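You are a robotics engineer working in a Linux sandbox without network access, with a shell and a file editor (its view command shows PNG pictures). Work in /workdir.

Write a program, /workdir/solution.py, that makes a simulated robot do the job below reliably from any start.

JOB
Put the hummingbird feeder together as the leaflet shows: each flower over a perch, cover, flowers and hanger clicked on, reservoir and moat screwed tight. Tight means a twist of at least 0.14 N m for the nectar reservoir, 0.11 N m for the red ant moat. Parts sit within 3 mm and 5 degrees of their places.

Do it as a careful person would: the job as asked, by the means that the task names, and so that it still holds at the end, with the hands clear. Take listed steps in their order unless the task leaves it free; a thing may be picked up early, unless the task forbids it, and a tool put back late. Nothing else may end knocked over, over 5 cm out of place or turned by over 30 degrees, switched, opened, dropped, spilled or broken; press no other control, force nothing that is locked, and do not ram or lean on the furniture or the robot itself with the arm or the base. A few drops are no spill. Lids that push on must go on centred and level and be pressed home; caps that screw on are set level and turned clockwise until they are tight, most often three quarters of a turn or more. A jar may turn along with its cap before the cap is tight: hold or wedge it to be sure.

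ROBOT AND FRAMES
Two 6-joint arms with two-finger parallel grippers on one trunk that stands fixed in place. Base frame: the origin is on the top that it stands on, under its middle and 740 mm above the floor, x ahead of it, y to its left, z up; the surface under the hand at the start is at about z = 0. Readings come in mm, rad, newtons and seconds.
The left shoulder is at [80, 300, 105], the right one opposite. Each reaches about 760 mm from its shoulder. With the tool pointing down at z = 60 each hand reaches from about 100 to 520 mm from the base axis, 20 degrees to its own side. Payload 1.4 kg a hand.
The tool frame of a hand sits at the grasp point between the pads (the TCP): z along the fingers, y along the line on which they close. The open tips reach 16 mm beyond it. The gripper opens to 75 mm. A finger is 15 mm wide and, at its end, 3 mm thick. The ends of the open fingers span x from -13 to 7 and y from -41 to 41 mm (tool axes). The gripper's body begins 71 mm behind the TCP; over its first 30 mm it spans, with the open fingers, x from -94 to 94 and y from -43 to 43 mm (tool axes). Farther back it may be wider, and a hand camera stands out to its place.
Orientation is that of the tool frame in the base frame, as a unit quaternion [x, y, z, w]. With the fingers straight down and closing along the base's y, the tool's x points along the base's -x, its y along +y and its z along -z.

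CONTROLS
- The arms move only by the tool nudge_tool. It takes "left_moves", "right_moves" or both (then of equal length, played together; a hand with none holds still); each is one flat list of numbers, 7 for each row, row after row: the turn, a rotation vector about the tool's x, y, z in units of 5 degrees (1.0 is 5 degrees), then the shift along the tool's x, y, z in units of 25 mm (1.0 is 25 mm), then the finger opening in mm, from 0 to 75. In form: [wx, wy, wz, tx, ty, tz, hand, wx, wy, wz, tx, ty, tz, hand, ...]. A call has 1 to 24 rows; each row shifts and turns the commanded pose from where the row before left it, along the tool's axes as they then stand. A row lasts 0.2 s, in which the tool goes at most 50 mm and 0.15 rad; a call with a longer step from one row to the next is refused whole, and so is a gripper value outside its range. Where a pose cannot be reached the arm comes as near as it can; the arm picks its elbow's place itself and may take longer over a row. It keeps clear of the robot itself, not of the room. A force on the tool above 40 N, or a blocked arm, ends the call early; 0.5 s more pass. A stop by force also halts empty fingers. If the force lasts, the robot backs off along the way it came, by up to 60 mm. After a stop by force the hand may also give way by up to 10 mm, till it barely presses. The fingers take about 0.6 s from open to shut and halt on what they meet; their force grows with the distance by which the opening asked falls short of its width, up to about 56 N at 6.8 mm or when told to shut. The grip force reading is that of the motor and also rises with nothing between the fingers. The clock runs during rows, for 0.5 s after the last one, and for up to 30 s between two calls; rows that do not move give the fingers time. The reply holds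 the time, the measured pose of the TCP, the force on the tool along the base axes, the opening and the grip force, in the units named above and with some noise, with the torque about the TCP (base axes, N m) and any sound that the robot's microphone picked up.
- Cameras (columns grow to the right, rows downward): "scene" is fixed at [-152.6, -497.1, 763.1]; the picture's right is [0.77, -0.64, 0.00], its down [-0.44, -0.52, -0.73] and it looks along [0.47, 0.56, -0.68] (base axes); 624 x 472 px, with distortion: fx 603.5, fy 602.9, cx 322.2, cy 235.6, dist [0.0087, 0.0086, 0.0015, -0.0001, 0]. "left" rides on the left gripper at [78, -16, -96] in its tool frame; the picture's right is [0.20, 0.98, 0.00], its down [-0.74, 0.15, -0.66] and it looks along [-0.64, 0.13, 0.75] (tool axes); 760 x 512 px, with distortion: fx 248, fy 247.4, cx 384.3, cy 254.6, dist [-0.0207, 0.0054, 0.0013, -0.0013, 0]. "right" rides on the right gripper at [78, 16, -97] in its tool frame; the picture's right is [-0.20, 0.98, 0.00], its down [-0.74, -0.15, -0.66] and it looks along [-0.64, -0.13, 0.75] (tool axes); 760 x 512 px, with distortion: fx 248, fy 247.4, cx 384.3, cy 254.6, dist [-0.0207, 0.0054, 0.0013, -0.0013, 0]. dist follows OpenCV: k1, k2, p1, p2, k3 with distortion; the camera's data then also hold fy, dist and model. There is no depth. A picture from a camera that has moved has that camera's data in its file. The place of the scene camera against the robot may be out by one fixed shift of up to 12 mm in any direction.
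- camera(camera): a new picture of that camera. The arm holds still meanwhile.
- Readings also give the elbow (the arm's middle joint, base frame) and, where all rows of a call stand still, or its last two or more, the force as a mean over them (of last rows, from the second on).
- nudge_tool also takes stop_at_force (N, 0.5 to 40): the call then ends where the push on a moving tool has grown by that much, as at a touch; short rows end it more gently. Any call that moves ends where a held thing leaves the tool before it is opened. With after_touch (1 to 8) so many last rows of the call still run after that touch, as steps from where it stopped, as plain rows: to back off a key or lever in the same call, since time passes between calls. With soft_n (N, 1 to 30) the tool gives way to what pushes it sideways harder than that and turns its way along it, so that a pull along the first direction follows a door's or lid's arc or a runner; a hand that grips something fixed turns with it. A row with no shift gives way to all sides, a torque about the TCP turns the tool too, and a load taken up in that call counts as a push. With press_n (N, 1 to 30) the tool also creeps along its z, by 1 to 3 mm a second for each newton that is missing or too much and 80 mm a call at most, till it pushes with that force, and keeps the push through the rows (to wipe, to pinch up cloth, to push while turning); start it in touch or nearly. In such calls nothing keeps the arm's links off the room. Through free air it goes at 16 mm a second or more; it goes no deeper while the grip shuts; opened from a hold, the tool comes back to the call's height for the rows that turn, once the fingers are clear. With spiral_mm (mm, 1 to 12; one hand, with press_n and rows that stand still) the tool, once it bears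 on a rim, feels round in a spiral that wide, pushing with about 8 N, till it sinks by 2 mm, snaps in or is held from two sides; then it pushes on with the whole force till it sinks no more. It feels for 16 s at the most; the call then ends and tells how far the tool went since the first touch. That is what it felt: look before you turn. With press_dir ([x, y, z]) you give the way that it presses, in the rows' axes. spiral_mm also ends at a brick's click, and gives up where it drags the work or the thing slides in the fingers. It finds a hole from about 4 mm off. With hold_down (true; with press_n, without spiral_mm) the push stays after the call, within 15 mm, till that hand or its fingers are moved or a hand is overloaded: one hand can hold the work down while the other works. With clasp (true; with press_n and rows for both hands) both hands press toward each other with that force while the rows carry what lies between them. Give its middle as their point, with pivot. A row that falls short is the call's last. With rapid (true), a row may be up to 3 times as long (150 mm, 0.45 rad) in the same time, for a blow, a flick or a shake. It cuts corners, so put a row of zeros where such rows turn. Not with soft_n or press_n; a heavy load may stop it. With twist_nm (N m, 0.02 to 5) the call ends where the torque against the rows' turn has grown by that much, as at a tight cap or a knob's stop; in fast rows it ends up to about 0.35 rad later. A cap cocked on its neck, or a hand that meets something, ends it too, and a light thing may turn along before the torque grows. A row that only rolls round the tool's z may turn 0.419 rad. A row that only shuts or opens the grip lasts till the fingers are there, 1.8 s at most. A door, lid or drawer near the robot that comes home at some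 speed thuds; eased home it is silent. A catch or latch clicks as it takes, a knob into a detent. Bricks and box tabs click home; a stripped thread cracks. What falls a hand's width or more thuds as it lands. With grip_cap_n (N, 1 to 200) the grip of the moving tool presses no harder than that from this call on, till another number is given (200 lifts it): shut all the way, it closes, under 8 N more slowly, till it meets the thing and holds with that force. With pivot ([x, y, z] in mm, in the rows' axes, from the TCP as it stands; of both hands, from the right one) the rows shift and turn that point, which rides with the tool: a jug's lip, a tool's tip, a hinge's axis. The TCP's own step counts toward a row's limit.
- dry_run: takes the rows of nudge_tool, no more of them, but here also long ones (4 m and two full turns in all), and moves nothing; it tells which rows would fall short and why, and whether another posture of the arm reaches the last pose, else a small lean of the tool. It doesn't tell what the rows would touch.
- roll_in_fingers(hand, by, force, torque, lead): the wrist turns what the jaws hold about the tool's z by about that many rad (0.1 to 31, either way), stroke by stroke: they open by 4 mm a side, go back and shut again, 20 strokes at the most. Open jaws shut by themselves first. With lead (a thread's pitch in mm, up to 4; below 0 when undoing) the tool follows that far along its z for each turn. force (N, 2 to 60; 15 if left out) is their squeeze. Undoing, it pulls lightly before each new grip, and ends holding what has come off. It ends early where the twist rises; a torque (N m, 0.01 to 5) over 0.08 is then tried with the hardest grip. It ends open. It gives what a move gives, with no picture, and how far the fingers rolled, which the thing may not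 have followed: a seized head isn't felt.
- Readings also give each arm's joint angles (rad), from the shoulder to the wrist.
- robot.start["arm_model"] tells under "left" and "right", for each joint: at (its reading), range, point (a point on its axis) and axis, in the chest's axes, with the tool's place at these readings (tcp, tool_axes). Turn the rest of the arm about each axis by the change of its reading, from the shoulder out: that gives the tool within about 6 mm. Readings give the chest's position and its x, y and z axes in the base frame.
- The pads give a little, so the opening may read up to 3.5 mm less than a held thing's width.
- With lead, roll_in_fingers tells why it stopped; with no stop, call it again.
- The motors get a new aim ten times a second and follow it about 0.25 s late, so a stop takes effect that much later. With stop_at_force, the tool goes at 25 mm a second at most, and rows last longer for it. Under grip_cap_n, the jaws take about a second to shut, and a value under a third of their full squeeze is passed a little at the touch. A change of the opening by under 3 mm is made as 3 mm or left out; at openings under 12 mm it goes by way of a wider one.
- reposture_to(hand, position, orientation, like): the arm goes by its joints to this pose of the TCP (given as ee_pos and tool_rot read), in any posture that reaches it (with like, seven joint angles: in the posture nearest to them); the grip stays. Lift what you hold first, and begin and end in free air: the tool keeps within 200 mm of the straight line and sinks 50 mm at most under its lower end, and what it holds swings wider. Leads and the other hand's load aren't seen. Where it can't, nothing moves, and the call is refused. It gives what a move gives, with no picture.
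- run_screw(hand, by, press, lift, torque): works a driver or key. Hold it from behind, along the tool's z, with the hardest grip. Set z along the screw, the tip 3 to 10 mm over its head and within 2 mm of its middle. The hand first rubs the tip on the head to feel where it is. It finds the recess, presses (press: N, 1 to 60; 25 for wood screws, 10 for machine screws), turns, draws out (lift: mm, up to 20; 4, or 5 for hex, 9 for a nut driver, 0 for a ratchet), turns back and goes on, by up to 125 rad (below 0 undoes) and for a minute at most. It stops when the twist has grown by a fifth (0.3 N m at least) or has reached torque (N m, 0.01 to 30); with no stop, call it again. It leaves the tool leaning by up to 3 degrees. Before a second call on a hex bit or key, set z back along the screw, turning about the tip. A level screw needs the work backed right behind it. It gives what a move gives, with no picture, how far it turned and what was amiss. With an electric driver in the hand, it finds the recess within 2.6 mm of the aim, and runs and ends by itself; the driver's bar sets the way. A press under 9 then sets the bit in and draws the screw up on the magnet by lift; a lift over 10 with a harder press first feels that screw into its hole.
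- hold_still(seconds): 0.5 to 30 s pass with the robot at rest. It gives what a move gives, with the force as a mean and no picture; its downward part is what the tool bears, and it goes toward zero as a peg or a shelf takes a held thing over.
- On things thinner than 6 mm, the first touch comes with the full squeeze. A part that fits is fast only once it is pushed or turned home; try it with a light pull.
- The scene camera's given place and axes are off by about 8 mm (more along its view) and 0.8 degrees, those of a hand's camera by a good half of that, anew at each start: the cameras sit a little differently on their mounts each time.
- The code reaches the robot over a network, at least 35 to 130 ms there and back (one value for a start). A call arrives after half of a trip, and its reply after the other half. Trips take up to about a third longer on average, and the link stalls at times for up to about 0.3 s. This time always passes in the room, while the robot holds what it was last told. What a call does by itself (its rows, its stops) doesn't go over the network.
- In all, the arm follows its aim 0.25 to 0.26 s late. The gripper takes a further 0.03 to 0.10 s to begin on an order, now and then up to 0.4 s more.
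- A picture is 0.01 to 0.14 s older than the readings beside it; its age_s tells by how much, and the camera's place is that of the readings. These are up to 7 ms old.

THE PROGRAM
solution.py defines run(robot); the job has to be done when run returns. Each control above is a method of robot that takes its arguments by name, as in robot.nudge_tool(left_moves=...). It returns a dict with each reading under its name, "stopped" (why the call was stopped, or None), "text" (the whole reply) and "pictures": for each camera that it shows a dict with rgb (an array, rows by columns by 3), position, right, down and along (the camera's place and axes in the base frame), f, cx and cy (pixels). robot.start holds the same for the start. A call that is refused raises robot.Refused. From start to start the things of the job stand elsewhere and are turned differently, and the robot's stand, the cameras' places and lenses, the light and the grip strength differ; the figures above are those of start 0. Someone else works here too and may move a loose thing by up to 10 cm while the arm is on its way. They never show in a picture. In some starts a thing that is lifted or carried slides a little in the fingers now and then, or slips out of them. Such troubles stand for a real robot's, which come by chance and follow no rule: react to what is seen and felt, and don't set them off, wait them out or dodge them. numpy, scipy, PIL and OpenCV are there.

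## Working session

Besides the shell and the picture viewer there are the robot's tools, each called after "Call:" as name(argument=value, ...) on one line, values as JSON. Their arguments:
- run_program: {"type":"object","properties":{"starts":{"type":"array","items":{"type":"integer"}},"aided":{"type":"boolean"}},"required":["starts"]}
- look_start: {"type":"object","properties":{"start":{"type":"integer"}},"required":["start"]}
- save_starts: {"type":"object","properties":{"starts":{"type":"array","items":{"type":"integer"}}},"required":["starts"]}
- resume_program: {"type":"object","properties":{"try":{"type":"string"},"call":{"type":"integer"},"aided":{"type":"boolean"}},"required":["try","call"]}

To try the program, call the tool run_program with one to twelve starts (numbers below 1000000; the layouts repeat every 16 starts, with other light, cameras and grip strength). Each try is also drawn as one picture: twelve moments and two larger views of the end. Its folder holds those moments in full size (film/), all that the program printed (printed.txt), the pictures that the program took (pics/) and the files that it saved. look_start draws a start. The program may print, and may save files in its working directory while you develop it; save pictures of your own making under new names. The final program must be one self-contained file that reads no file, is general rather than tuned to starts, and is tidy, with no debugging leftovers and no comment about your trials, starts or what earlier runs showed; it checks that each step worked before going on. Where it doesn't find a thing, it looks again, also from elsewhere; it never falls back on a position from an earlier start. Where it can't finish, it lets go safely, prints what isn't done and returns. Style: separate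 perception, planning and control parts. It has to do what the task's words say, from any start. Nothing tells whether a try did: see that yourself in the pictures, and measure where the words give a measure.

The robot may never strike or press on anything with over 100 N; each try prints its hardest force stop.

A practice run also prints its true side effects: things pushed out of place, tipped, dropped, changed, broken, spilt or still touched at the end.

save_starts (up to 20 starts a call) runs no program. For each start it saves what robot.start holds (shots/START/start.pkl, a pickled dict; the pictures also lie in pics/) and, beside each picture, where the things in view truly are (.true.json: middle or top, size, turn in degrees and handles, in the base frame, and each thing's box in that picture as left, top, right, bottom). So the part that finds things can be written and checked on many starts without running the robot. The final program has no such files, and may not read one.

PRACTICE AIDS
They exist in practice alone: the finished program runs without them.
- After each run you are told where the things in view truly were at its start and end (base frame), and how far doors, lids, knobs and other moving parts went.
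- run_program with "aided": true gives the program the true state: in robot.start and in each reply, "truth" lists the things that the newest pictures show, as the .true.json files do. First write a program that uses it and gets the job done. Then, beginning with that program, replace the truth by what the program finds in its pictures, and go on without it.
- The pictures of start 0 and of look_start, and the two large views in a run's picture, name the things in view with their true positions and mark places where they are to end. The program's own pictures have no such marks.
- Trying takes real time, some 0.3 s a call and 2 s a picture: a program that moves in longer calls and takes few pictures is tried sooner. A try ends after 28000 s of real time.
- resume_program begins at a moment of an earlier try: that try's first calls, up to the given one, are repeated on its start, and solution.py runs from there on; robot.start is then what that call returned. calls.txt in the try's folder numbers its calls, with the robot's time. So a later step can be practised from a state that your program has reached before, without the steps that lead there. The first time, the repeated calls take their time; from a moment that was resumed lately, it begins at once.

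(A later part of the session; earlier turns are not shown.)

View /workdir/runs/058_start83/film.png

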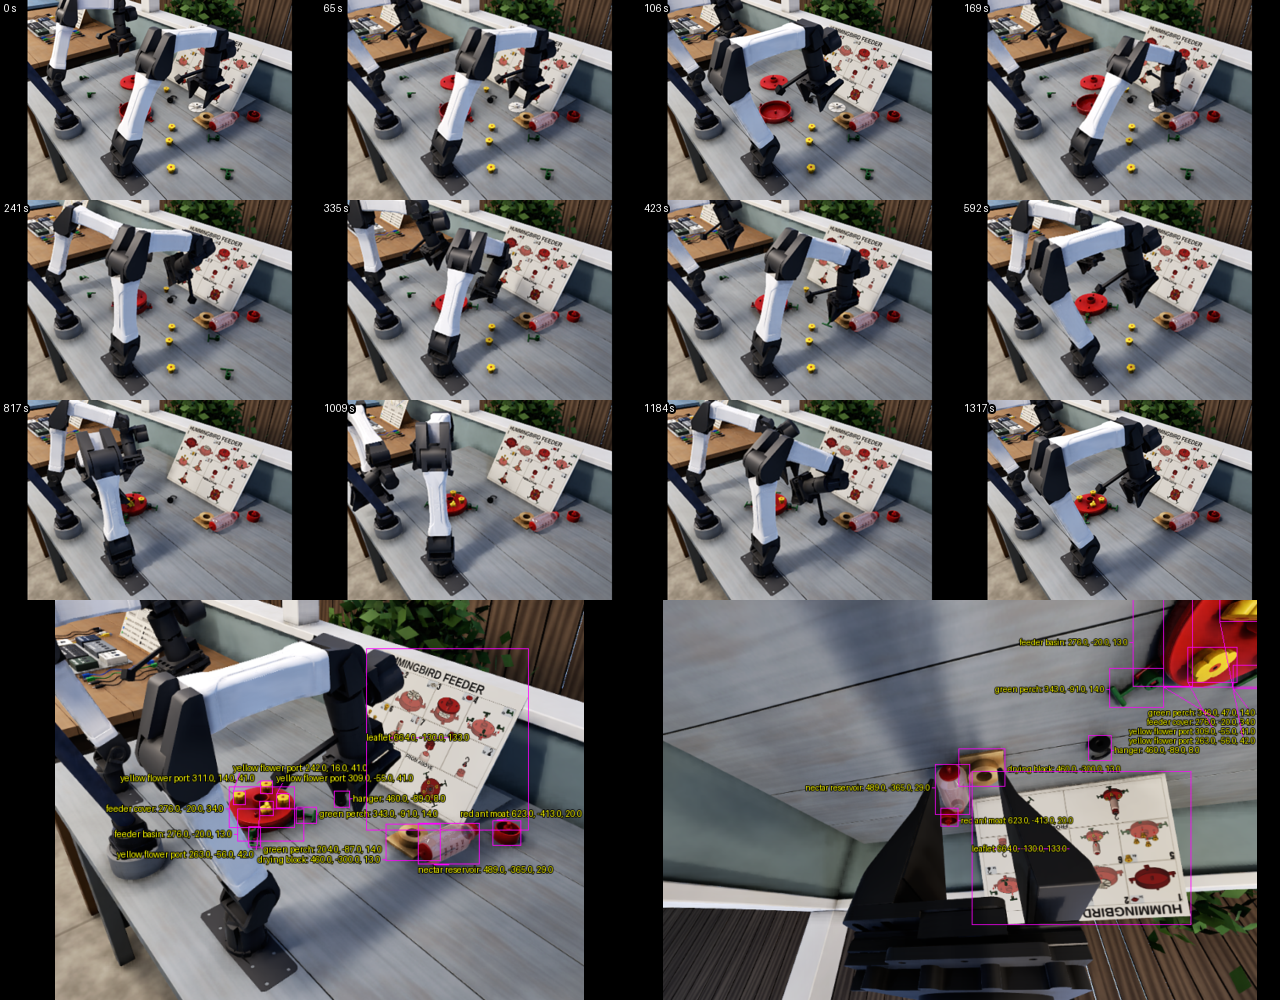

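View /workdir/runs/058_start87/film.png

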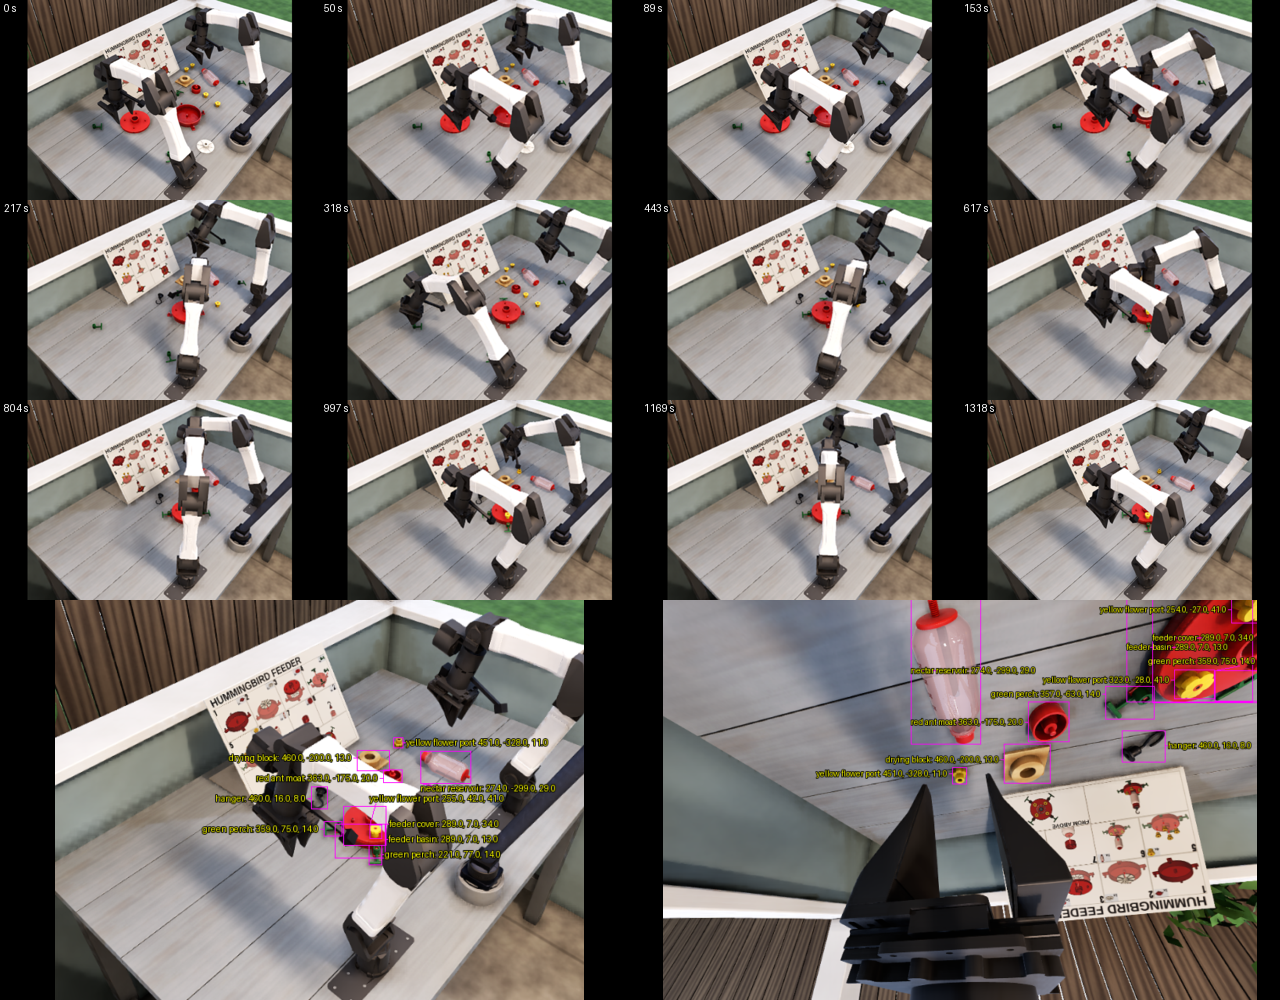

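```bash
cd /workdir; ls runs/058_start83 runs/058_start83/pics | head -20; ls runs/058_start83/pics | wc -l; cat src/55_world.py
```

```text
runs/058_start83:
calls.txt
film
film.png
pics
printed.txt
solution.py

runs/058_start83/pics:
000_left.json
000_left.png
000_right.json
000_right.png
000_scene.json
000_scene.png
003_left.json
003_left.png
006_left.json
006_left.png
009_left.json
372
# ======================================================================================
# Perception: the world as the cameras show it
# ======================================================================================

ON_TABLE = np.array([0.004, 0.004, 0, 0, 0, 0.15])
GLIDE = np.array([0, 0, 0.1, 4, 4, 0])
SLIDE = np.array([0.03, 0.08, 0.03, 3, 0.5, 3])


class Body(Placement):
    """A thing on the table, in a hand, or fitted on the basin."""

    def __init__(self, belief, kind):
        super().__init__(belief, np.eye(4), np.zeros((6, 6)))
        self.kind = kind
        self.confirmed = False       # a hand camera has matched its outline
        self.turn_known = kind is not COVER
        self.seen = False            # its outline matched in the newest picture
        self.absent = False          # its colour was not where it should have shown in the newest picture
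        self.unsettled = False       # let go on the feeder and not yet measured there
        self.fast = False            # clicked on, pushed home or screwed tight
        self.grip = None             # with which it was last taken
        self.attempts = 0            # to put it on, since then
        self.presses = 0             # how often it was pressed since then

    @property
    def middle(self):
        return apply(self.world, self.kind.shape.middle)

    @property
    def root(self):
        return self.parent.root if isinstance(self.parent, Body) and not self.unsettled else self

    def pivot(self, pose=None):
        """The frame about which it would slide: the tool's in a hand, else upright at its middle."""
        if isinstance(self.parent, ArmModel):
            return self.parent.world
        return shift(apply(self.world if pose is None else pose, self.kind.shape.middle))

    def anchor(self, parent, pose, deviations):
        """Puts it afresh at a pose in the world, riding on a parent from now on."""
        self.parent, self.pose = parent, rigid(inverse(parent.world) @ pose if parent else pose)
        self.belief.loosen(self.span, spread_about(pose, self.pivot(), deviations), keep=0)

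    def constrain(self, pose, deviations):
        """Takes in that it has a certain pose on its parent, which may move the parent as well."""
        def measure():
            rows = np.zeros((6, len(self.belief.cov)))
            rows[:, self.span] = np.diag(1 / deviations)
            return rows, to_twist(inverse(self.pose) @ pose) / deviations
        self.belief.fuse(measure)

    def play(self):
        """Covariance of what may have happened to it unnoticed."""
        if self.unsettled:
            return spread_about(self.world, self.pivot(), [0.05, 0.05, 0.05, 1.5, 1.5, 2])
        return spread_about(self.world, self.pivot(), SLIDE if self.parent else GLIDE)


class Floor:
    """The stretch of table that is known to have no wall on it, and where it is still worth searching."""

    def __init__(self, spheres):
        self.corners = np.zeros((0, 2))
        self.extend(spheres[:, :2], spheres[:, 3])
        places = lattice(np.arange(-60, 841, 40), np.arange(-1000, 1001, 40), [10])
        self.places = places[within_reach(places, 780)]
        self.interest = np.where(within_reach(self.places, 560), 1, 0.4)

    def extend(self, centres, radii):
        points = centres[:, None, :2] + np.multiply.outer(np.broadcast_to(radii, len(centres)), circle(8))
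        hull = ConvexHull(np.r_[self.corners, points.reshape(-1, 2)])
        self.corners, self.sides = hull.points[hull.vertices], hull.equations

    def beyond(self, points):
        return (points[..., :2] @ self.sides[:, :2].T + self.sides[:, 2]).max(-1)

    def searched(self, view):
        shown = view.unhidden(self.places[None], view.free_depths([]))[0]
        self.interest *= 1 - 0.85 * shown * ramp(-norm(self.places - view.eye), -560, -360)

    def suspect(self, place):
        self.interest += 5 * np.exp(-0.5 * (norm(self.places[:, :2] - place[:2]) / 80) ** 2)


class World:
    """Keeps track of the arms and of all things, picture by picture."""

    def __init__(self, start):
        self.belief, self.bodies, self.random = Belief(), [], np.random.default_rng(0)
        self.arms = {side: ArmModel(self.belief, side, start) for side in SIDES}
        self.floor = Floor(np.vstack([POLE_SPHERES[:2]] + [arm.spheres(fingers=True) for arm in self.arms.values()]))
        self.sizes = {kind: Size(self.belief, kind) for kind in (LEAFLET, *SMALL_THINGS)}
        self.feeder = None   # the basin, once it stands at the work spot
        self.decoys = []     # things that were sighted but didn't bear a close look
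        self.fallen = set()  # the kinds of which one was lost or missed, and may have toppled
        self.hands = {side: Placement(self.belief, np.eye(4), np.zeros((6, 6)), arm) for side, arm in self.arms.items()}
        pictures = {name: Picture(name, start["pictures"][name]) for name in ("scene", *SIDES)}
        self.cameras = {"scene": Placement(self.belief, pictures["scene"].stated_pose,
                                           variances([0.9 * DEG] * 3, [10, 10, 14]))}
        self.finger_fits = dict.fromkeys(SIDES, 0)
        for side, arm in self.arms.items():
            mount = inverse(nominal_base(side) @ forward(arm.motors)) @ pictures[side].stated_pose
            self.cameras[side] = Placement(self.belief, mount, variances([0.5 * DEG] * 3, [3, 3.5, 6]), arm)
        for name, picture in pictures.items():
            self.observe(picture)

    def of_kind(self, kind):
        return [body for body in self.bodies if body.kind is kind]

    def missing(self):
        return [kind for kind in (LEAFLET, *SMALL_THINGS)
                if sum(body.confirmed for body in self.of_kind(kind)) < kind.count]

    def carried_by(self, parent):
        """The things that ride on an arm or on a thing, directly or not."""
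        riders = [body for body in self.bodies if body.parent is parent]
        return riders + [rider for body in riders for rider in self.carried_by(body)]

    def is_covered(self):
        """Whether the cover sits on the basin and hides what is in it."""
        return any(isinstance(cover.parent, Body) for cover in self.of_kind(COVER))

    def forget(self, body):
        self.bodies.remove(body)
        if body.confirmed:
            self.floor.suspect(body.middle)
            self.fallen.add(body.kind)

    def dismiss(self, body):
        self.forget(body)
        self.decoys.append(body)

    def reconsider(self, kind):
        """Gives the dismissed sightings of a kind another chance."""
        for body in [body for body in self.decoys if body.kind is kind]:
            self.decoys.remove(body)
            self.floor.suspect(body.middle)

    def jolt_feeder(self):
        """Expects that the feeder may have slid under a hand."""
        self.belief.loosen(self.feeder.span, self.feeder.play() / 2)

    def uncertainty(self, body, other):
        """Deviation of a body's middle relative to another placement, in its worst direction."""
        rows = (adjoint(shift(-body.kind.shape.middle)) @ body.seen_from(other)[1])[3:]
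        return np.sqrt(np.linalg.eigvalsh(rows @ self.belief.cov @ rows.T)[-1])

    def view(self, picture, evidence=None):
        """The view of a picture. Its solids are the bodies, then fingers, palms and base plates."""
        solids = [(body.kind.shape, body.world) for body in self.bodies]
        solids += [(hand_shapes(side, round(max(arm.width, 1), 1))[piece], arm.world)
                   for piece in (0, 1) for side, arm in self.arms.items()]
        solids += [(PLATE, arm.base.world) for arm in self.arms.values()]
        spheres = [POLE_SPHERES] + [arm.spheres() for side, arm in self.arms.items() if side != picture.camera]
        if picture.camera in SIDES:
            spheres.append(self.arms[picture.camera].spheres()[:UPPER_SPHERES])
        view = View(picture, self.cameras[picture.camera].world, solids, np.vstack(spheres) + [0, 0, 0, 3], evidence)
        view.bodies, view.kinds = list(self.bodies), [body.kind for body in self.bodies] + [None] * 6
        return view

    def observe(self, picture):
        """Takes in a picture: corrects the arm and the things, and looks for what isn't where it was."""
        side, view = picture.camera, self.view(picture)
        if side in SIDES and self.finger_fits[side] < 4 and self.arms[side].width > 60:
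            self.fit_fingers(view)
            view = self.view(picture, view.evidence)
        camera = self.cameras[side].jacobian()[:3]
        if side not in SIDES or np.trace(camera @ self.belief.cov @ camera.T) > (1.6 * DEG) ** 2:
            self.register(view)
            view = self.view(picture, view.evidence)
        doubted = self.follow(view)
        if doubted or self.missing():
            self.discover(self.view(picture, view.evidence), doubted)
        if side in SIDES:
            self.floor.searched(view)
        for body in self.bodies:
            if body.seen and body.confirmed and not body.parent:
                self.floor.extend(apply(body.world, body.kind.shape.vertices), 0 if body.kind is LEAFLET else 35)

    # Measurements

    def apparent(self, thing, camera):
        """The pose in a camera's frame at which a thing's model looks as the thing does, and its jacobian."""
        pose, jacobian = thing.seen_from(camera)
        if isinstance(thing, Body):
            size, sight = self.sizes[thing.kind], apply(pose, thing.kind.shape.middle)
            jacobian[3:, size.span.start] = -sight @ pose[:3, :3]
            pose = shift(-size.excess * sight) @ pose
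        return pose, jacobian

    def outline_measure(self, camera, members, fit):
        def measure():
            poses, jacobians = zip(*[self.apparent(member, camera) for member in members])
            twists = np.concatenate([to_twist(inverse(pose) @ fitted) for pose, fitted in zip(poses, fit.poses)])
            return fit.rows @ np.vstack(jacobians), fit.rows @ twists + fit.offsets
        return measure

    def bearing_measure(self, view, body, sighting, looseness=1.0):
        """The direction in which a body's middle was sighted."""
        camera, middle = self.cameras[view.picture.camera], body.kind.shape.middle
        sighted = apply(view.from_world, sighting.middle)
        across = np.linalg.svd(sighted[None])[2][1:]
        noise = looseness * (1.5 + 0.06 * body.kind.shape.radius + norm(sighted) / view.picture.focal[0])

        def measure():
            pose, jacobian = body.seen_from(camera)
            rows = across @ pose[:3, :3] @ (adjoint(shift(-middle)) @ jacobian)[3:]
            return rows / noise, -across @ apply(pose, middle) / noise
        return measure

    def fuse(self, measures):
        if measures:
            self.belief.fuse(lambda: map(np.concatenate, zip(*[measure() for measure in measures])))

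    def fit_fingers(self, view):
        """The fingers' outline tells how the camera sits on the hand."""
        side = view.picture.camera
        camera, hand, index = self.cameras[side], self.hands[side], len(view.bodies) + list(SIDES).index(side)
        jacobian = hand.seen_from(camera)[1]
        solids = list(view.solids)
        for reach in (14, 8) if not self.finger_fits[side] else (4,):
            fit = fit_outlines(view, solids, view.kinds, [index], 9 * jacobian @ self.belief.cov @ jacobian.T, reach)
            solids[index], solids[index + 2] = (solids[index][0], fit.poses[0]), (solids[index + 2][0], fit.poses[0])
        if fit.support[0] > SUPPORTED:
            self.finger_fits[side] += 1
            self.fuse([self.outline_measure(camera, [hand], fit)])

    def register(self, view):
        """Finds the camera's place roughly, by pairing sightings with the things known so far."""
        loose = [body for body in view.bodies if not body.parent and not self.carried_by(body)]
        ignored = [view.bodies.index(body) for body in loose if body.kind is not LEAFLET]
        sightings = [sighting for sighting in distinct(find_things(view, {body.kind for body in loose} - {LEAFLET},
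                                                                   ignored)) if sighting.score > 0.6][:16]
        if self.of_kind(LEAFLET):
            sightings = [found for found in [find_leaflet(view, ignored)] if found.score > 1.5] + sightings
        options = [(number, body) for number, sighting in enumerate(sightings) for body in loose
                   if (body.kind is sighting.kind or {body.kind, sighting.kind} == {BASIN, COVER})
                   and norm(body.middle - sighting.middle) < 60 + 0.25 * norm(sighting.middle - view.eye)]
        if not options:
            return
        measures = [self.bearing_measure(view, body, sightings[number], 1.5) for number, body in options]
        rows, misfit = map(np.concatenate, zip(*[measure() for measure in measures]))
        cov = rows @ self.belief.cov @ rows.T + np.eye(len(rows))

        def cost(chosen):
            picked = (2 * np.array(chosen, int)[:, None] + [0, 1]).ravel()
            return surprise(cov[np.ix_(picked, picked)], misfit[picked]) - sum(
                7 if options[k][1].kind is sightings[options[k][0]].kind else 5 for k in chosen)
        beam = [()]
        for number in range(len(sightings)):
            beam += [chosen + (k,) for chosen in beam for k, (other, body) in enumerate(options)
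                     if other == number and all(options[taken][1] is not body for taken in chosen)]
            beam = sorted(beam, key=cost)[:25]
        self.fuse([measures[k] for k in beam[0]])

    # Following known things

    def size_in(self, view, thing):
        """A thing's radius in pixels."""
        return thing.kind.shape.radius * view.picture.focal[0] / norm(thing.middle - view.eye)

    def fit_group(self, view, root, members, motion=np.eye(4), play=1, reach=4):
        """Fits a thing and what sits on it, starting from their expected poses moved by a motion."""
        camera = self.cameras[view.picture.camera]
        jacobian = np.vstack([self.apparent(member, camera)[1] for member in members])
        prior = jacobian @ self.belief.cov @ jacobian.T
        turned_by = np.sqrt(np.trace(prior[3:6, 3:6])) * view.picture.focal[0] / norm(root.middle - view.eye)
        prior = 4 * prior + play * jacobian[:, root.span] @ root.play() @ jacobian[:, root.span].T
        solids = [(shape, view.from_world @ motion @ view.camera @ pose if body and body.root is root else pose)
                  for (shape, pose), body in zip(view.solids, view.bodies + [None] * 6)]
        reach = min(max(round(2 * turned_by), reach), np.clip(self.size_in(view, root) // 2, 4, 12))
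        return fit_outlines(view, solids, view.kinds, [view.bodies.index(member) for member in members], prior, reach)

    def refit_group(self, view, root, members):
        """Fits a thing near its expected pose. The farther it is taken to have moved, the better it has to fit."""
        fit = self.fit_group(view, root, members, play=not isinstance(root.parent, ArmModel))
        for reach in (4, 9) if isinstance(root.parent, ArmModel) else (9,):
            if fit.overall < 0.85:
                wider = self.fit_group(view, root, members, reach=reach)
                fit = wider if wider.overall > max(fit.overall + 0.08, CONVINCING) else fit
        return fit

    def search_group(self, view, root, members):
        """Looks farther round for a thing in a hand or for the feeder. Returns a motion and a fit."""
        held = isinstance(root.parent, ArmModel)
        free_depths = view.free_depths([index for index, body in enumerate(view.bodies) if body.root is root])
        spreads = [3 * SLIDE, 8 * SLIDE] if held else [np.array([0.1, 0.1, 0.2, 4, 4, 7])] if root.unsettled else [
            3 * GLIDE, 14 * GLIDE]
        for spread in spreads:
            motion = colour_search(view, [(member.kind, member.world) for member in members], root.pivot(), spread,
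                                   free_depths, self.random)
            fit = self.fit_group(view, root, members, motion)
            if fit.overall > CONVINCING:
                return motion, fit
        return None, None

    def follow(self, view):
        """Measures the things that should show. Returns those that don't seem to be in their places."""
        camera, near = self.cameras[view.picture.camera], view.picture.camera in SIDES
        groups, doubted = {}, []
        for index, body in enumerate(view.bodies):
            body.seen = False
            if body.kind is BAFFLE and self.is_covered():
                continue
            pixels, share = view.presence(index, body.kind)
            size = self.size_in(view, body)
            body.absent = pixels > max(60, 0.4 * size ** 2) and share < 0.3 and body.kind is not LEAFLET
            if near and size > 9 and pixels > max(80, 0.25 * size ** 2):
                groups.setdefault(body.root, []).append(body)
            elif body.absent and not body.parent:
                doubted.append(body)
        measures = {}
        for root, members in groups.items():
            fit = self.refit_group(view, root, members)
            if fit.overall < CONVINCING or any(member.absent for member in members):
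                if root.parent or self.carried_by(root):
                    motion, found = self.search_group(view, root, members)
                    if found and found.overall > fit.overall + 0.1:
                        fit = found
                        root.pose = root.pose @ inverse(root.world) @ motion @ root.world
                        self.belief.loosen(root.span, 4 * root.play())
                elif root.kind is not LEAFLET:
                    doubted.append(root)
                    continue
            for member, support in zip(members, fit.support):
                member.seen = support > SUPPORTED
                member.absent &= not member.seen
            if fit.rows.any():
                measures[root] = self.outline_measure(camera, members, fit)
        if measures:
            self.explain(measures, self.arms[view.picture.camera])
            self.fuse(list(measures.values()))
        for body in view.bodies:
            if body.seen and not body.confirmed:
                doubted.append(body)
            if body.seen and body.kind is COVER and not self.carried_by(body):
                self.index_cover(view, body)
        return doubted

    def explain(self, measures, arm):
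        """Loosens the things that must have moved, or the arm if it must have given way."""
        rows, misfit = map(np.concatenate, zip(*[measure() for measure in measures.values()]))
        cov = rows @ self.belief.cov @ rows.T + np.eye(len(rows))
        causes = [(root.span, root.play()) for root in measures] + [(arm.slop_span, variances(6 * arm.SLOP))]
        while causes:
            widened = [cov + rows[:, span] @ play @ rows[:, span].T for span, play in causes]
            best = np.argmin([surprise(option, misfit) for option in widened])
            if surprise(widened[best], misfit) + 3 > surprise(cov, misfit):
                break
            cov = widened[best]
            self.belief.loosen(*causes.pop(best))

    def index_cover(self, view, cover):
        """The cover's outline is round; its spigots tell how it is turned."""
        turn = cover_turn(self.view(view.picture, view.evidence), cover.world)
        if turn is not None and (not cover.turn_known or abs(turn) > 2.5 * DEG):
            cover.pose, cover.turn_known = cover.pose @ spin(turn), True
            self.belief.loosen(cover.span, variances([0, 0, 3 * DEG, 0, 0, 0]))
            fit = self.fit_group(self.view(view.picture, view.evidence), cover.root, [cover], play=0)
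            self.fuse([self.outline_measure(self.cameras[view.picture.camera], [cover], fit)])

    # Finding things anew

    def check_sighting(self, view, sighting, ignored):
        """Fits a sighted thing to the edges."""
        kept = [index for index in range(len(view.solids)) if index not in ignored]
        solids = [view.solids[index] for index in kept] + [(sighting.kind.shape, view.from_world @ sighting.pose)]
        camera = adjoint(inverse(solids[-1][1])) @ self.cameras[view.picture.camera].jacobian()
        prior = camera @ self.belief.cov @ camera.T + spread_about(sighting.pose, shift(sighting.middle),
                                                                   GLIDE + 3 * ON_TABLE)
        return fit_outlines(view, solids, [view.kinds[index] for index in kept] + [sighting.kind], [len(kept)], prior,
                            np.clip(self.size_in(view, sighting) // 5, 3, 10))

    def nudge_sighting(self, view, sighting, ignored):
        """Shadows bias a sighting, so poses round it may fit the edges better."""
        for spread in np.tile([0.2, 1, 1], 4):
            if not 0.25 < sighting.fit.support[0] < 0.8:
                break
            fitted = view.camera @ sighting.fit.poses[0]
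            turn, x, y = self.random.normal(size=3) * spread * [0.15, 4, 4]
            middle = apply(fitted, sighting.kind.shape.middle)[:2] + [x, y]
            pose = (shift(middle) @ spin(turn + heading(fitted @ inverse(sighting.pose))) @ shift(-sighting.middle[:2])
                    @ sighting.pose)
            fit = self.check_sighting(view, replace(sighting, pose=pose), ignored)
            if fit.support[0] > sighting.fit.support[0]:
                sighting.pose, sighting.fit = pose, fit

    def discover(self, view, doubted):
        """Looks for missing and doubted things among the colours that nothing known accounts for."""
        camera, near = self.cameras[view.picture.camera], view.picture.camera in SIDES
        open_cases = [body for body in view.bodies if (body in doubted or not body.confirmed)
                      and body.kind is not LEAFLET and not self.carried_by(body)]
        ignored = [view.bodies.index(body) for body in open_cases]
        if not self.of_kind(LEAFLET):
            sighting = find_leaflet(view, ignored)
            if sighting.score > 1.8:
                self.bodies.append(Body(self.belief, LEAFLET))
                self.bodies[-1].anchor(None, sighting.pose, ON_TABLE + [0, 0, 0.06, 80, 80, 0])
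                self.fuse([self.bearing_measure(view, self.bodies[-1], sighting, 0.5)])
                view = self.view(view.picture, view.evidence)
        for leaflet in self.of_kind(LEAFLET):
            leaflet.confirmed |= leaflet.seen
        settled = [body for body in view.bodies if body not in open_cases]
        kinds = {body.kind for body in doubted} | set(self.missing())
        kinds |= {BASIN, COVER} if kinds & {BASIN, COVER} else set()
        sightings = [sighting for sighting in find_things(view, kinds - {LEAFLET}, ignored, self.fallen)
                     if sighting.score > 0.55
                     and not any(same_place(sighting, body) for body in settled if not body.parent and body.seen)][:32]
        large = [sighting for sighting in sightings if self.size_in(view, sighting) > (9 if near else 16)]
        for sighting in large:
            sighting.fit = self.check_sighting(view, sighting, ignored)
        for sighting in sorted(large, key=lambda sighting: -sighting.rating)[:3 * near]:
            self.nudge_sighting(view, sighting, ignored)
        for sighting in large:
            sighting.score = sighting.rating
        for sighting in distinct(sorted(sightings, key=lambda sighting: -sighting.score)):
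            sure = (near and sighting.fit is not None and sighting.fit.support[0] > 0.72 and sighting.score > 0.7
                    and norm(sighting.middle - view.eye) < (480 if sighting.kind is HANGER else 700))
            decoy = any(body.kind is sighting.kind and norm(body.middle - sighting.middle) < 40 for body in self.decoys)
            if sighting.score < (0.8 if decoy else 0.66) or decoy and not sure:
                continue
            body = self.identify(sighting, open_cases, doubted, sure)
            if body is None:
                continue
            if body in open_cases:
                open_cases.remove(body)
            if body.seen and norm(body.middle - sighting.middle) < 6 and not body.confirmed:
                body.confirmed = sure
            elif sure:
                body.anchor(None, sighting.pose, ON_TABLE + [0, 0, 0.3, 60, 60, 0])
                body.confirmed, body.seen, body.absent, body.turn_known = True, True, False, body.kind is not COVER
                self.fuse([self.outline_measure(camera, [body], sighting.fit)])
            elif body.absent or norm(body.middle - sighting.middle) > 8 + 2 * self.uncertainty(body, camera):
                body.anchor(None, sighting.pose, ON_TABLE + [0, 0, 0.2, 80, 80, 0])
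                body.confirmed, body.absent, body.turn_known = False, False, body.kind is not COVER
                self.fuse([self.bearing_measure(view, body, sighting)])
        for body in open_cases:
            complete = body.kind not in self.missing()
            displaced = any(other.seen and not other.parent and same_place(body, other) for other in self.bodies
                            if other not in open_cases)
            if body.absent or (not body.confirmed and (complete or displaced)):
                self.forget(body)

    def identify(self, sighting, open_cases, doubted, sure):
        """The known thing that a sighting most likely is, or a new one if one of its kind is missing."""
        def distance(body):
            return norm(body.middle - sighting.middle)
        rivals = sorted((body for body in open_cases if body.kind is sighting.kind), key=distance)
        for body in rivals:
            if distance(body) < (140 if body in doubted and body.confirmed and (sure or body.absent) else 35):
                return body
        if sighting.kind not in self.missing() or len(rivals) > sighting.kind.count + 1 and not sure:
            return None
        self.bodies.append(Body(self.belief, sighting.kind))
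        self.bodies[-1].absent = True
        return self.bodies[-1]
```

```bash
cd /workdir; head -5 runs/058_start83/calls.txt | cut -c1-200; grep -n "camera" runs/058_start83/calls.txt | awk '{print $1,$2,$3,$4,$5}' | sed -n 60,130p | tr '\n' ';' | cut -c1-4000; echo; cat dev/pp; sed -n 1,200p dev/harness.py | head -120
```

```text
1 26.8 s nudge_tool
2 26.9 s camera
3 35.0 s nudge_tool
4 35.1 s camera
5 41.7 s nudge_tool
261:261 583.4 s camera ;265:265 600.0 s camera ;270:270 607.4 s camera ;273:273 617.3 s camera ;275:275 619.5 s camera ;289:289 641.7 s camera ;292:292 652.8 s camera ;296:296 659.1 s camera ;298:298 662.8 s camera ;300:300 665.0 s camera ;313:313 685.0 s camera ;316:316 694.0 s camera ;322:322 703.1 s camera ;324:324 707.1 s camera ;326:326 713.8 s camera ;328:328 716.3 s camera ;329:329 717.1 s camera ;349:349 751.3 s camera ;351:351 754.6 s camera ;353:353 758.5 s camera ;355:355 764.7 s camera ;358:358 773.6 s camera ;363:363 781.3 s camera ;366:366 790.0 s camera ;368:368 792.3 s camera ;372:372 797.3 s camera ;374:374 803.5 s camera ;376:376 805.8 s camera ;377:377 806.6 s camera ;381:381 811.3 s camera ;384:384 820.8 s camera ;386:386 823.7 s camera ;387:387 824.6 s camera ;399:399 859.3 s camera ;406:406 870.0 s camera ;409:409 882.0 s camera ;416:416 892.2 s camera ;419:419 903.2 s camera ;421:421 906.1 s camera ;435:435 928.8 s camera ;437:437 935.9 s camera ;440:440 946.4 s camera ;442:442 951.2 s camera ;444:444 956.8 s camera ;446:446 961.4 s camera ;448:448 966.3 s camera ;450:450 970.5 s camera ;452:452 974.1 s camera ;454:454 977.9 s camera ;456:456 983.4 s camera ;458:458 986.7 s camera ;460:460 991.2 s camera ;462:462 995.9 s camera ;464:464 999.1 s camera ;466:466 1002.0 s camera ;468:468 1006.1 s camera ;470:470 1009.6 s camera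 ;472:472 1013.4 s camera ;474:474 1017.8 s camera ;476:476 1021.5 s camera ;478:478 1025.6 s camera ;480:480 1029.3 s camera ;482:482 1034.0 s camera ;484:484 1038.6 s camera ;486:486 1042.7 s camera ;488:488 1046.0 s camera ;490:490 1050.6 s camera ;492:492 1060.5 s camera ;494:494 1064.3 s camera ;496:496 1069.3 s camera ;498:498 1074.2 s camera ;

#!/bin/bash
# runs stdin with post.py loaded
export OMP_NUM_THREADS=1; cd /workdir/dev; { echo "import sys;sys.path.insert(0,'/workdir/dev')"; echo "from post import *"; cat; } > /tmp/pp_$$.py; python3 /tmp/pp_$$.py; rm /tmp/pp_$$.py
"""dev wrapper: tape, log, checkpoints, resume"""
import sys,os,shutil,pickle,time,glob,traceback,json,collections,io
os.environ['OMP_NUM_THREADS']='1'
sys.path[:0]=['/workdir/build','/workdir/dev']
import core
from core import *
Body.presses=Body.attempts=0
np.set_printoptions(suppress=True,precision=1,linewidth=200)
NAMES={'feeder basin':BASIN,'white baffle ring':BAFFLE,'green perch':PERCH,'feeder cover':COVER,'yellow flower port':FLOWER,'nectar reservoir':RESERVOIR,'red ant moat':MOAT,'hanger':HANGER,'drying block':BLOCK,'leaflet':LEAFLET}
KINDS={k.name:k for k in NAMES.values()}
class P(pickle.Pickler):
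    def persistent_id(s,o):
        if isinstance(o,Kind): return ('kind',o.name)
        if isinstance(o,Step): return ('step',o.kind.name)
        if isinstance(o,Proxy): return ('robot',0)
class U(pickle.Unpickler):
    robot=None
    def persistent_load(s,p): return KINDS[p[1]] if p[0]=='kind' else next(t for t in STEPS if t.kind.name==p[1]) if p[0]=='step' else s.robot
def load_job(path,robot):
    u=U(open(path,'rb'));u.robot=robot;return u.load()
class Proxy:
    def __init__(s,robot,n=0,record=True):
        s.r=robot;s.Refused=robot.Refused;s.n=n;s.truth={};s.start=s.keep(robot.start,True);s.clock=robot.start.get('clock',0);s.pics=0
        s.f=open('tape.pkl','wb') if record else None;s.put('start',{},s.start)
    def keep(s,d,pics):
        d={k:d[k] for k in d.keys() if k!='pictures' or pics}
        if pics: d['pictures']={c:dict(p) for c,p in dict(d['pictures']).items()}
        s.last=d
        return d
    def put(s,name,kw,d):
        if s.f: pickle.dump((name,kw,d,s.n),s.f);s.f.flush()
    def __getattr__(s,name):
        def call(**kw):
            d=s.keep(getattr(s.r,name)(**kw),name=='camera');s.n+=1;s.clock=d.get('clock',s.clock);s.put(name,kw,d);s.pics+=name=='camera'
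            if name=='nudge_tool':
                side='left' if 'left_moves' in kw else 'right';rows=np.reshape(kw[side+'_moves'],(-1,7))
                log(f"  . {side[0]} {len(rows)}r F{np.array(d[side+'_wrist_force'])} Tz{d[side+'_wrist_torque'][2]:.2f} w{d[side+'_grip_width']:.1f} z{d[side+'_ee_pos'][2]:.1f}"+(f" STOP {d['stopped']}" if d['stopped'] else '')+(f" HEARD {d['heard']}" if d.get('heard') else ''))
            return d
        return call
G=dict(log=None,proxy=None,depth=0,hook=None)
def log(text):
    G['log'].write(f"{G['proxy'].n:4d} {G['proxy'].clock:6.0f} "+' '*G['depth']+text+'\n');G['log'].flush()
def short(a):
    if isinstance(a,Body): return f'{a.kind.name}@{a.middle.round()}'
    if isinstance(a,Step): return a.kind.name
    if isinstance(a,Kind): return a.name
    if isinstance(a,Move): return f'[{a.side} tilt{np.arccos(-a.tool[2,2])/DEG:.0f} at{a.tool[:3,3].round()} c{a.cost:.1f} b{[b.kind.name for b in a.blockers]} g{a.goal}]'
    if isinstance(a,(str,bool,int)): return str(a)
    if isinstance(a,(float,np.floating,np.bool_)): return f'{a:.2f}'
    return ''
def report(w,truth):
    out=[];T=[(NAMES.get(t['name']),t) for t in truth or []]
    def err(b):
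        c=[(norm(np.array(t['centre'])-b.middle),i) for i,(k,t) in enumerate(T) if k is b.kind]
        return b.middle-T[min(c)[1]][1]['centre'] if c and min(c)[0]<60 else None
    ref=err(w.feeder) if w.feeder in w.bodies else None
    for b in w.bodies:
        tag=('H' if isinstance(b.parent,ArmModel) else 'F' if b.parent or b is w.feeder else '')
        if not(b.seen or b.absent or tag=='H' or b.unsettled or not b.confirmed): continue
        e=err(b);s=b.kind.name[:3]+tag+('' if b.seen else '!' if b.absent else '-')+('' if b.confirmed else '?')+('~' if b.unsettled else '')
        if e is not None and b.kind is not LEAFLET:
            if tag and ref is not None and b is not w.feeder:
                if tag=='H' or b.unsettled: s+=str(e-ref).replace('  ',' ')
            else: s+=str(e).replace('  ',' ') if tag else f'{norm(e):.0f}'
        out.append(s)
    return ' '.join(out)
def instrument():
    def wrap_(cls,name,result=False):
        f=getattr(cls,name)
        def g(self,*a,**kw):
            if not result: log(f"{name}({' '.join(filter(None,map(short,a)))})")
            G['depth']+=1;t=time.process_time()
            try: r=f(self,*a,**kw)
            except Setback as e:
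                if not getattr(e,'told',0): e.told=1;log(f'SETBACK {e}')
                raise
            finally: G['depth']-=1
            if result: log(f"{name}({' '.join(filter(None,map(short,a)))}) -> {short(r)} {time.process_time()-t:.1f}s")
            return r
        setattr(cls,name,g)
    for cls,names in((Scout,'survey make_out search look_at_part'),(Handler,'let_go approach take set_down stow'),(Job,'put_on press press_again press_stack screw')):
        for n in names.split():
            if hasattr(cls,n): wrap_(cls,n)
    for cls,names in((Router,'pick place'),(Arm,'insert seek close travel'),(Job,'examine')):
        for n in names.split(): wrap_(cls,n,True)
    look=Rig.look;observe=World.observe
    def ob(w,picture):
        px=G['proxy']
        if px and px.f and px.n:
            os.makedirs('ws',exist_ok=True)
            with open(f'ws/{px.n}.pkl','wb') as f: P(f).dump(w)
        observe(w,picture)
    World.observe=ob
    def g(rig,cam):
        t=time.process_time();look(rig,cam);log(f"LOOK {cam} {time.process_time()-t:.1f}s "+report(rig.world,G['proxy'].last.get('truth')))
        if G['hook']: G['hook'](rig,cam)
    Rig.look=g
    persist=Job.persist
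    def p(job,action,*a,**kw):
        def act(*a):
            n=G['proxy'].n
            if G['proxy'].f:
                os.makedirs('ck',exist_ok=True)
                with open(f"ck/{n}_{G['proxy'].clock:.1f}.pkl",'wb') as f: P(f).dump(job)
            log(f"== CK {action.__name__} {' '.join(map(short,a))}");return action(*a)
        return persist(job,act,*a,**kw)
    Job.persist=p
def run(robot):
    t0=time.time();shutil.copy('/workdir/build/core.py','core_used.py');G['log']=open('log.txt','w');instrument()
    clock=robot.start['clock']
    if clock>0:
        c=json.load(open('/workdir/dev/resume.json'));path,=glob.glob(f"/workdir/runs/{c['try']}*/ck/{c['call']}_*.pkl")
        px=G['proxy']=Proxy(robot,c['call']);job=load_job(path,px);job.rig.reply=px.start
        if not hasattr(job.rig,'sounds'): job.rig.sounds=set(c.get('sounds',[]))
    else:
        px=G['proxy']=Proxy(robot);job=Job(px);log('START '+report(job.world,robot.start.get('truth')))
    limit=json.load(open('/workdir/dev/limit.json')) if os.path.exists('/workdir/dev/limit.json') else {}
    class Enough(BaseException): pass
    buf=io.StringIO();out=sys.stdout;count=[0]
    def pr(*a):
```

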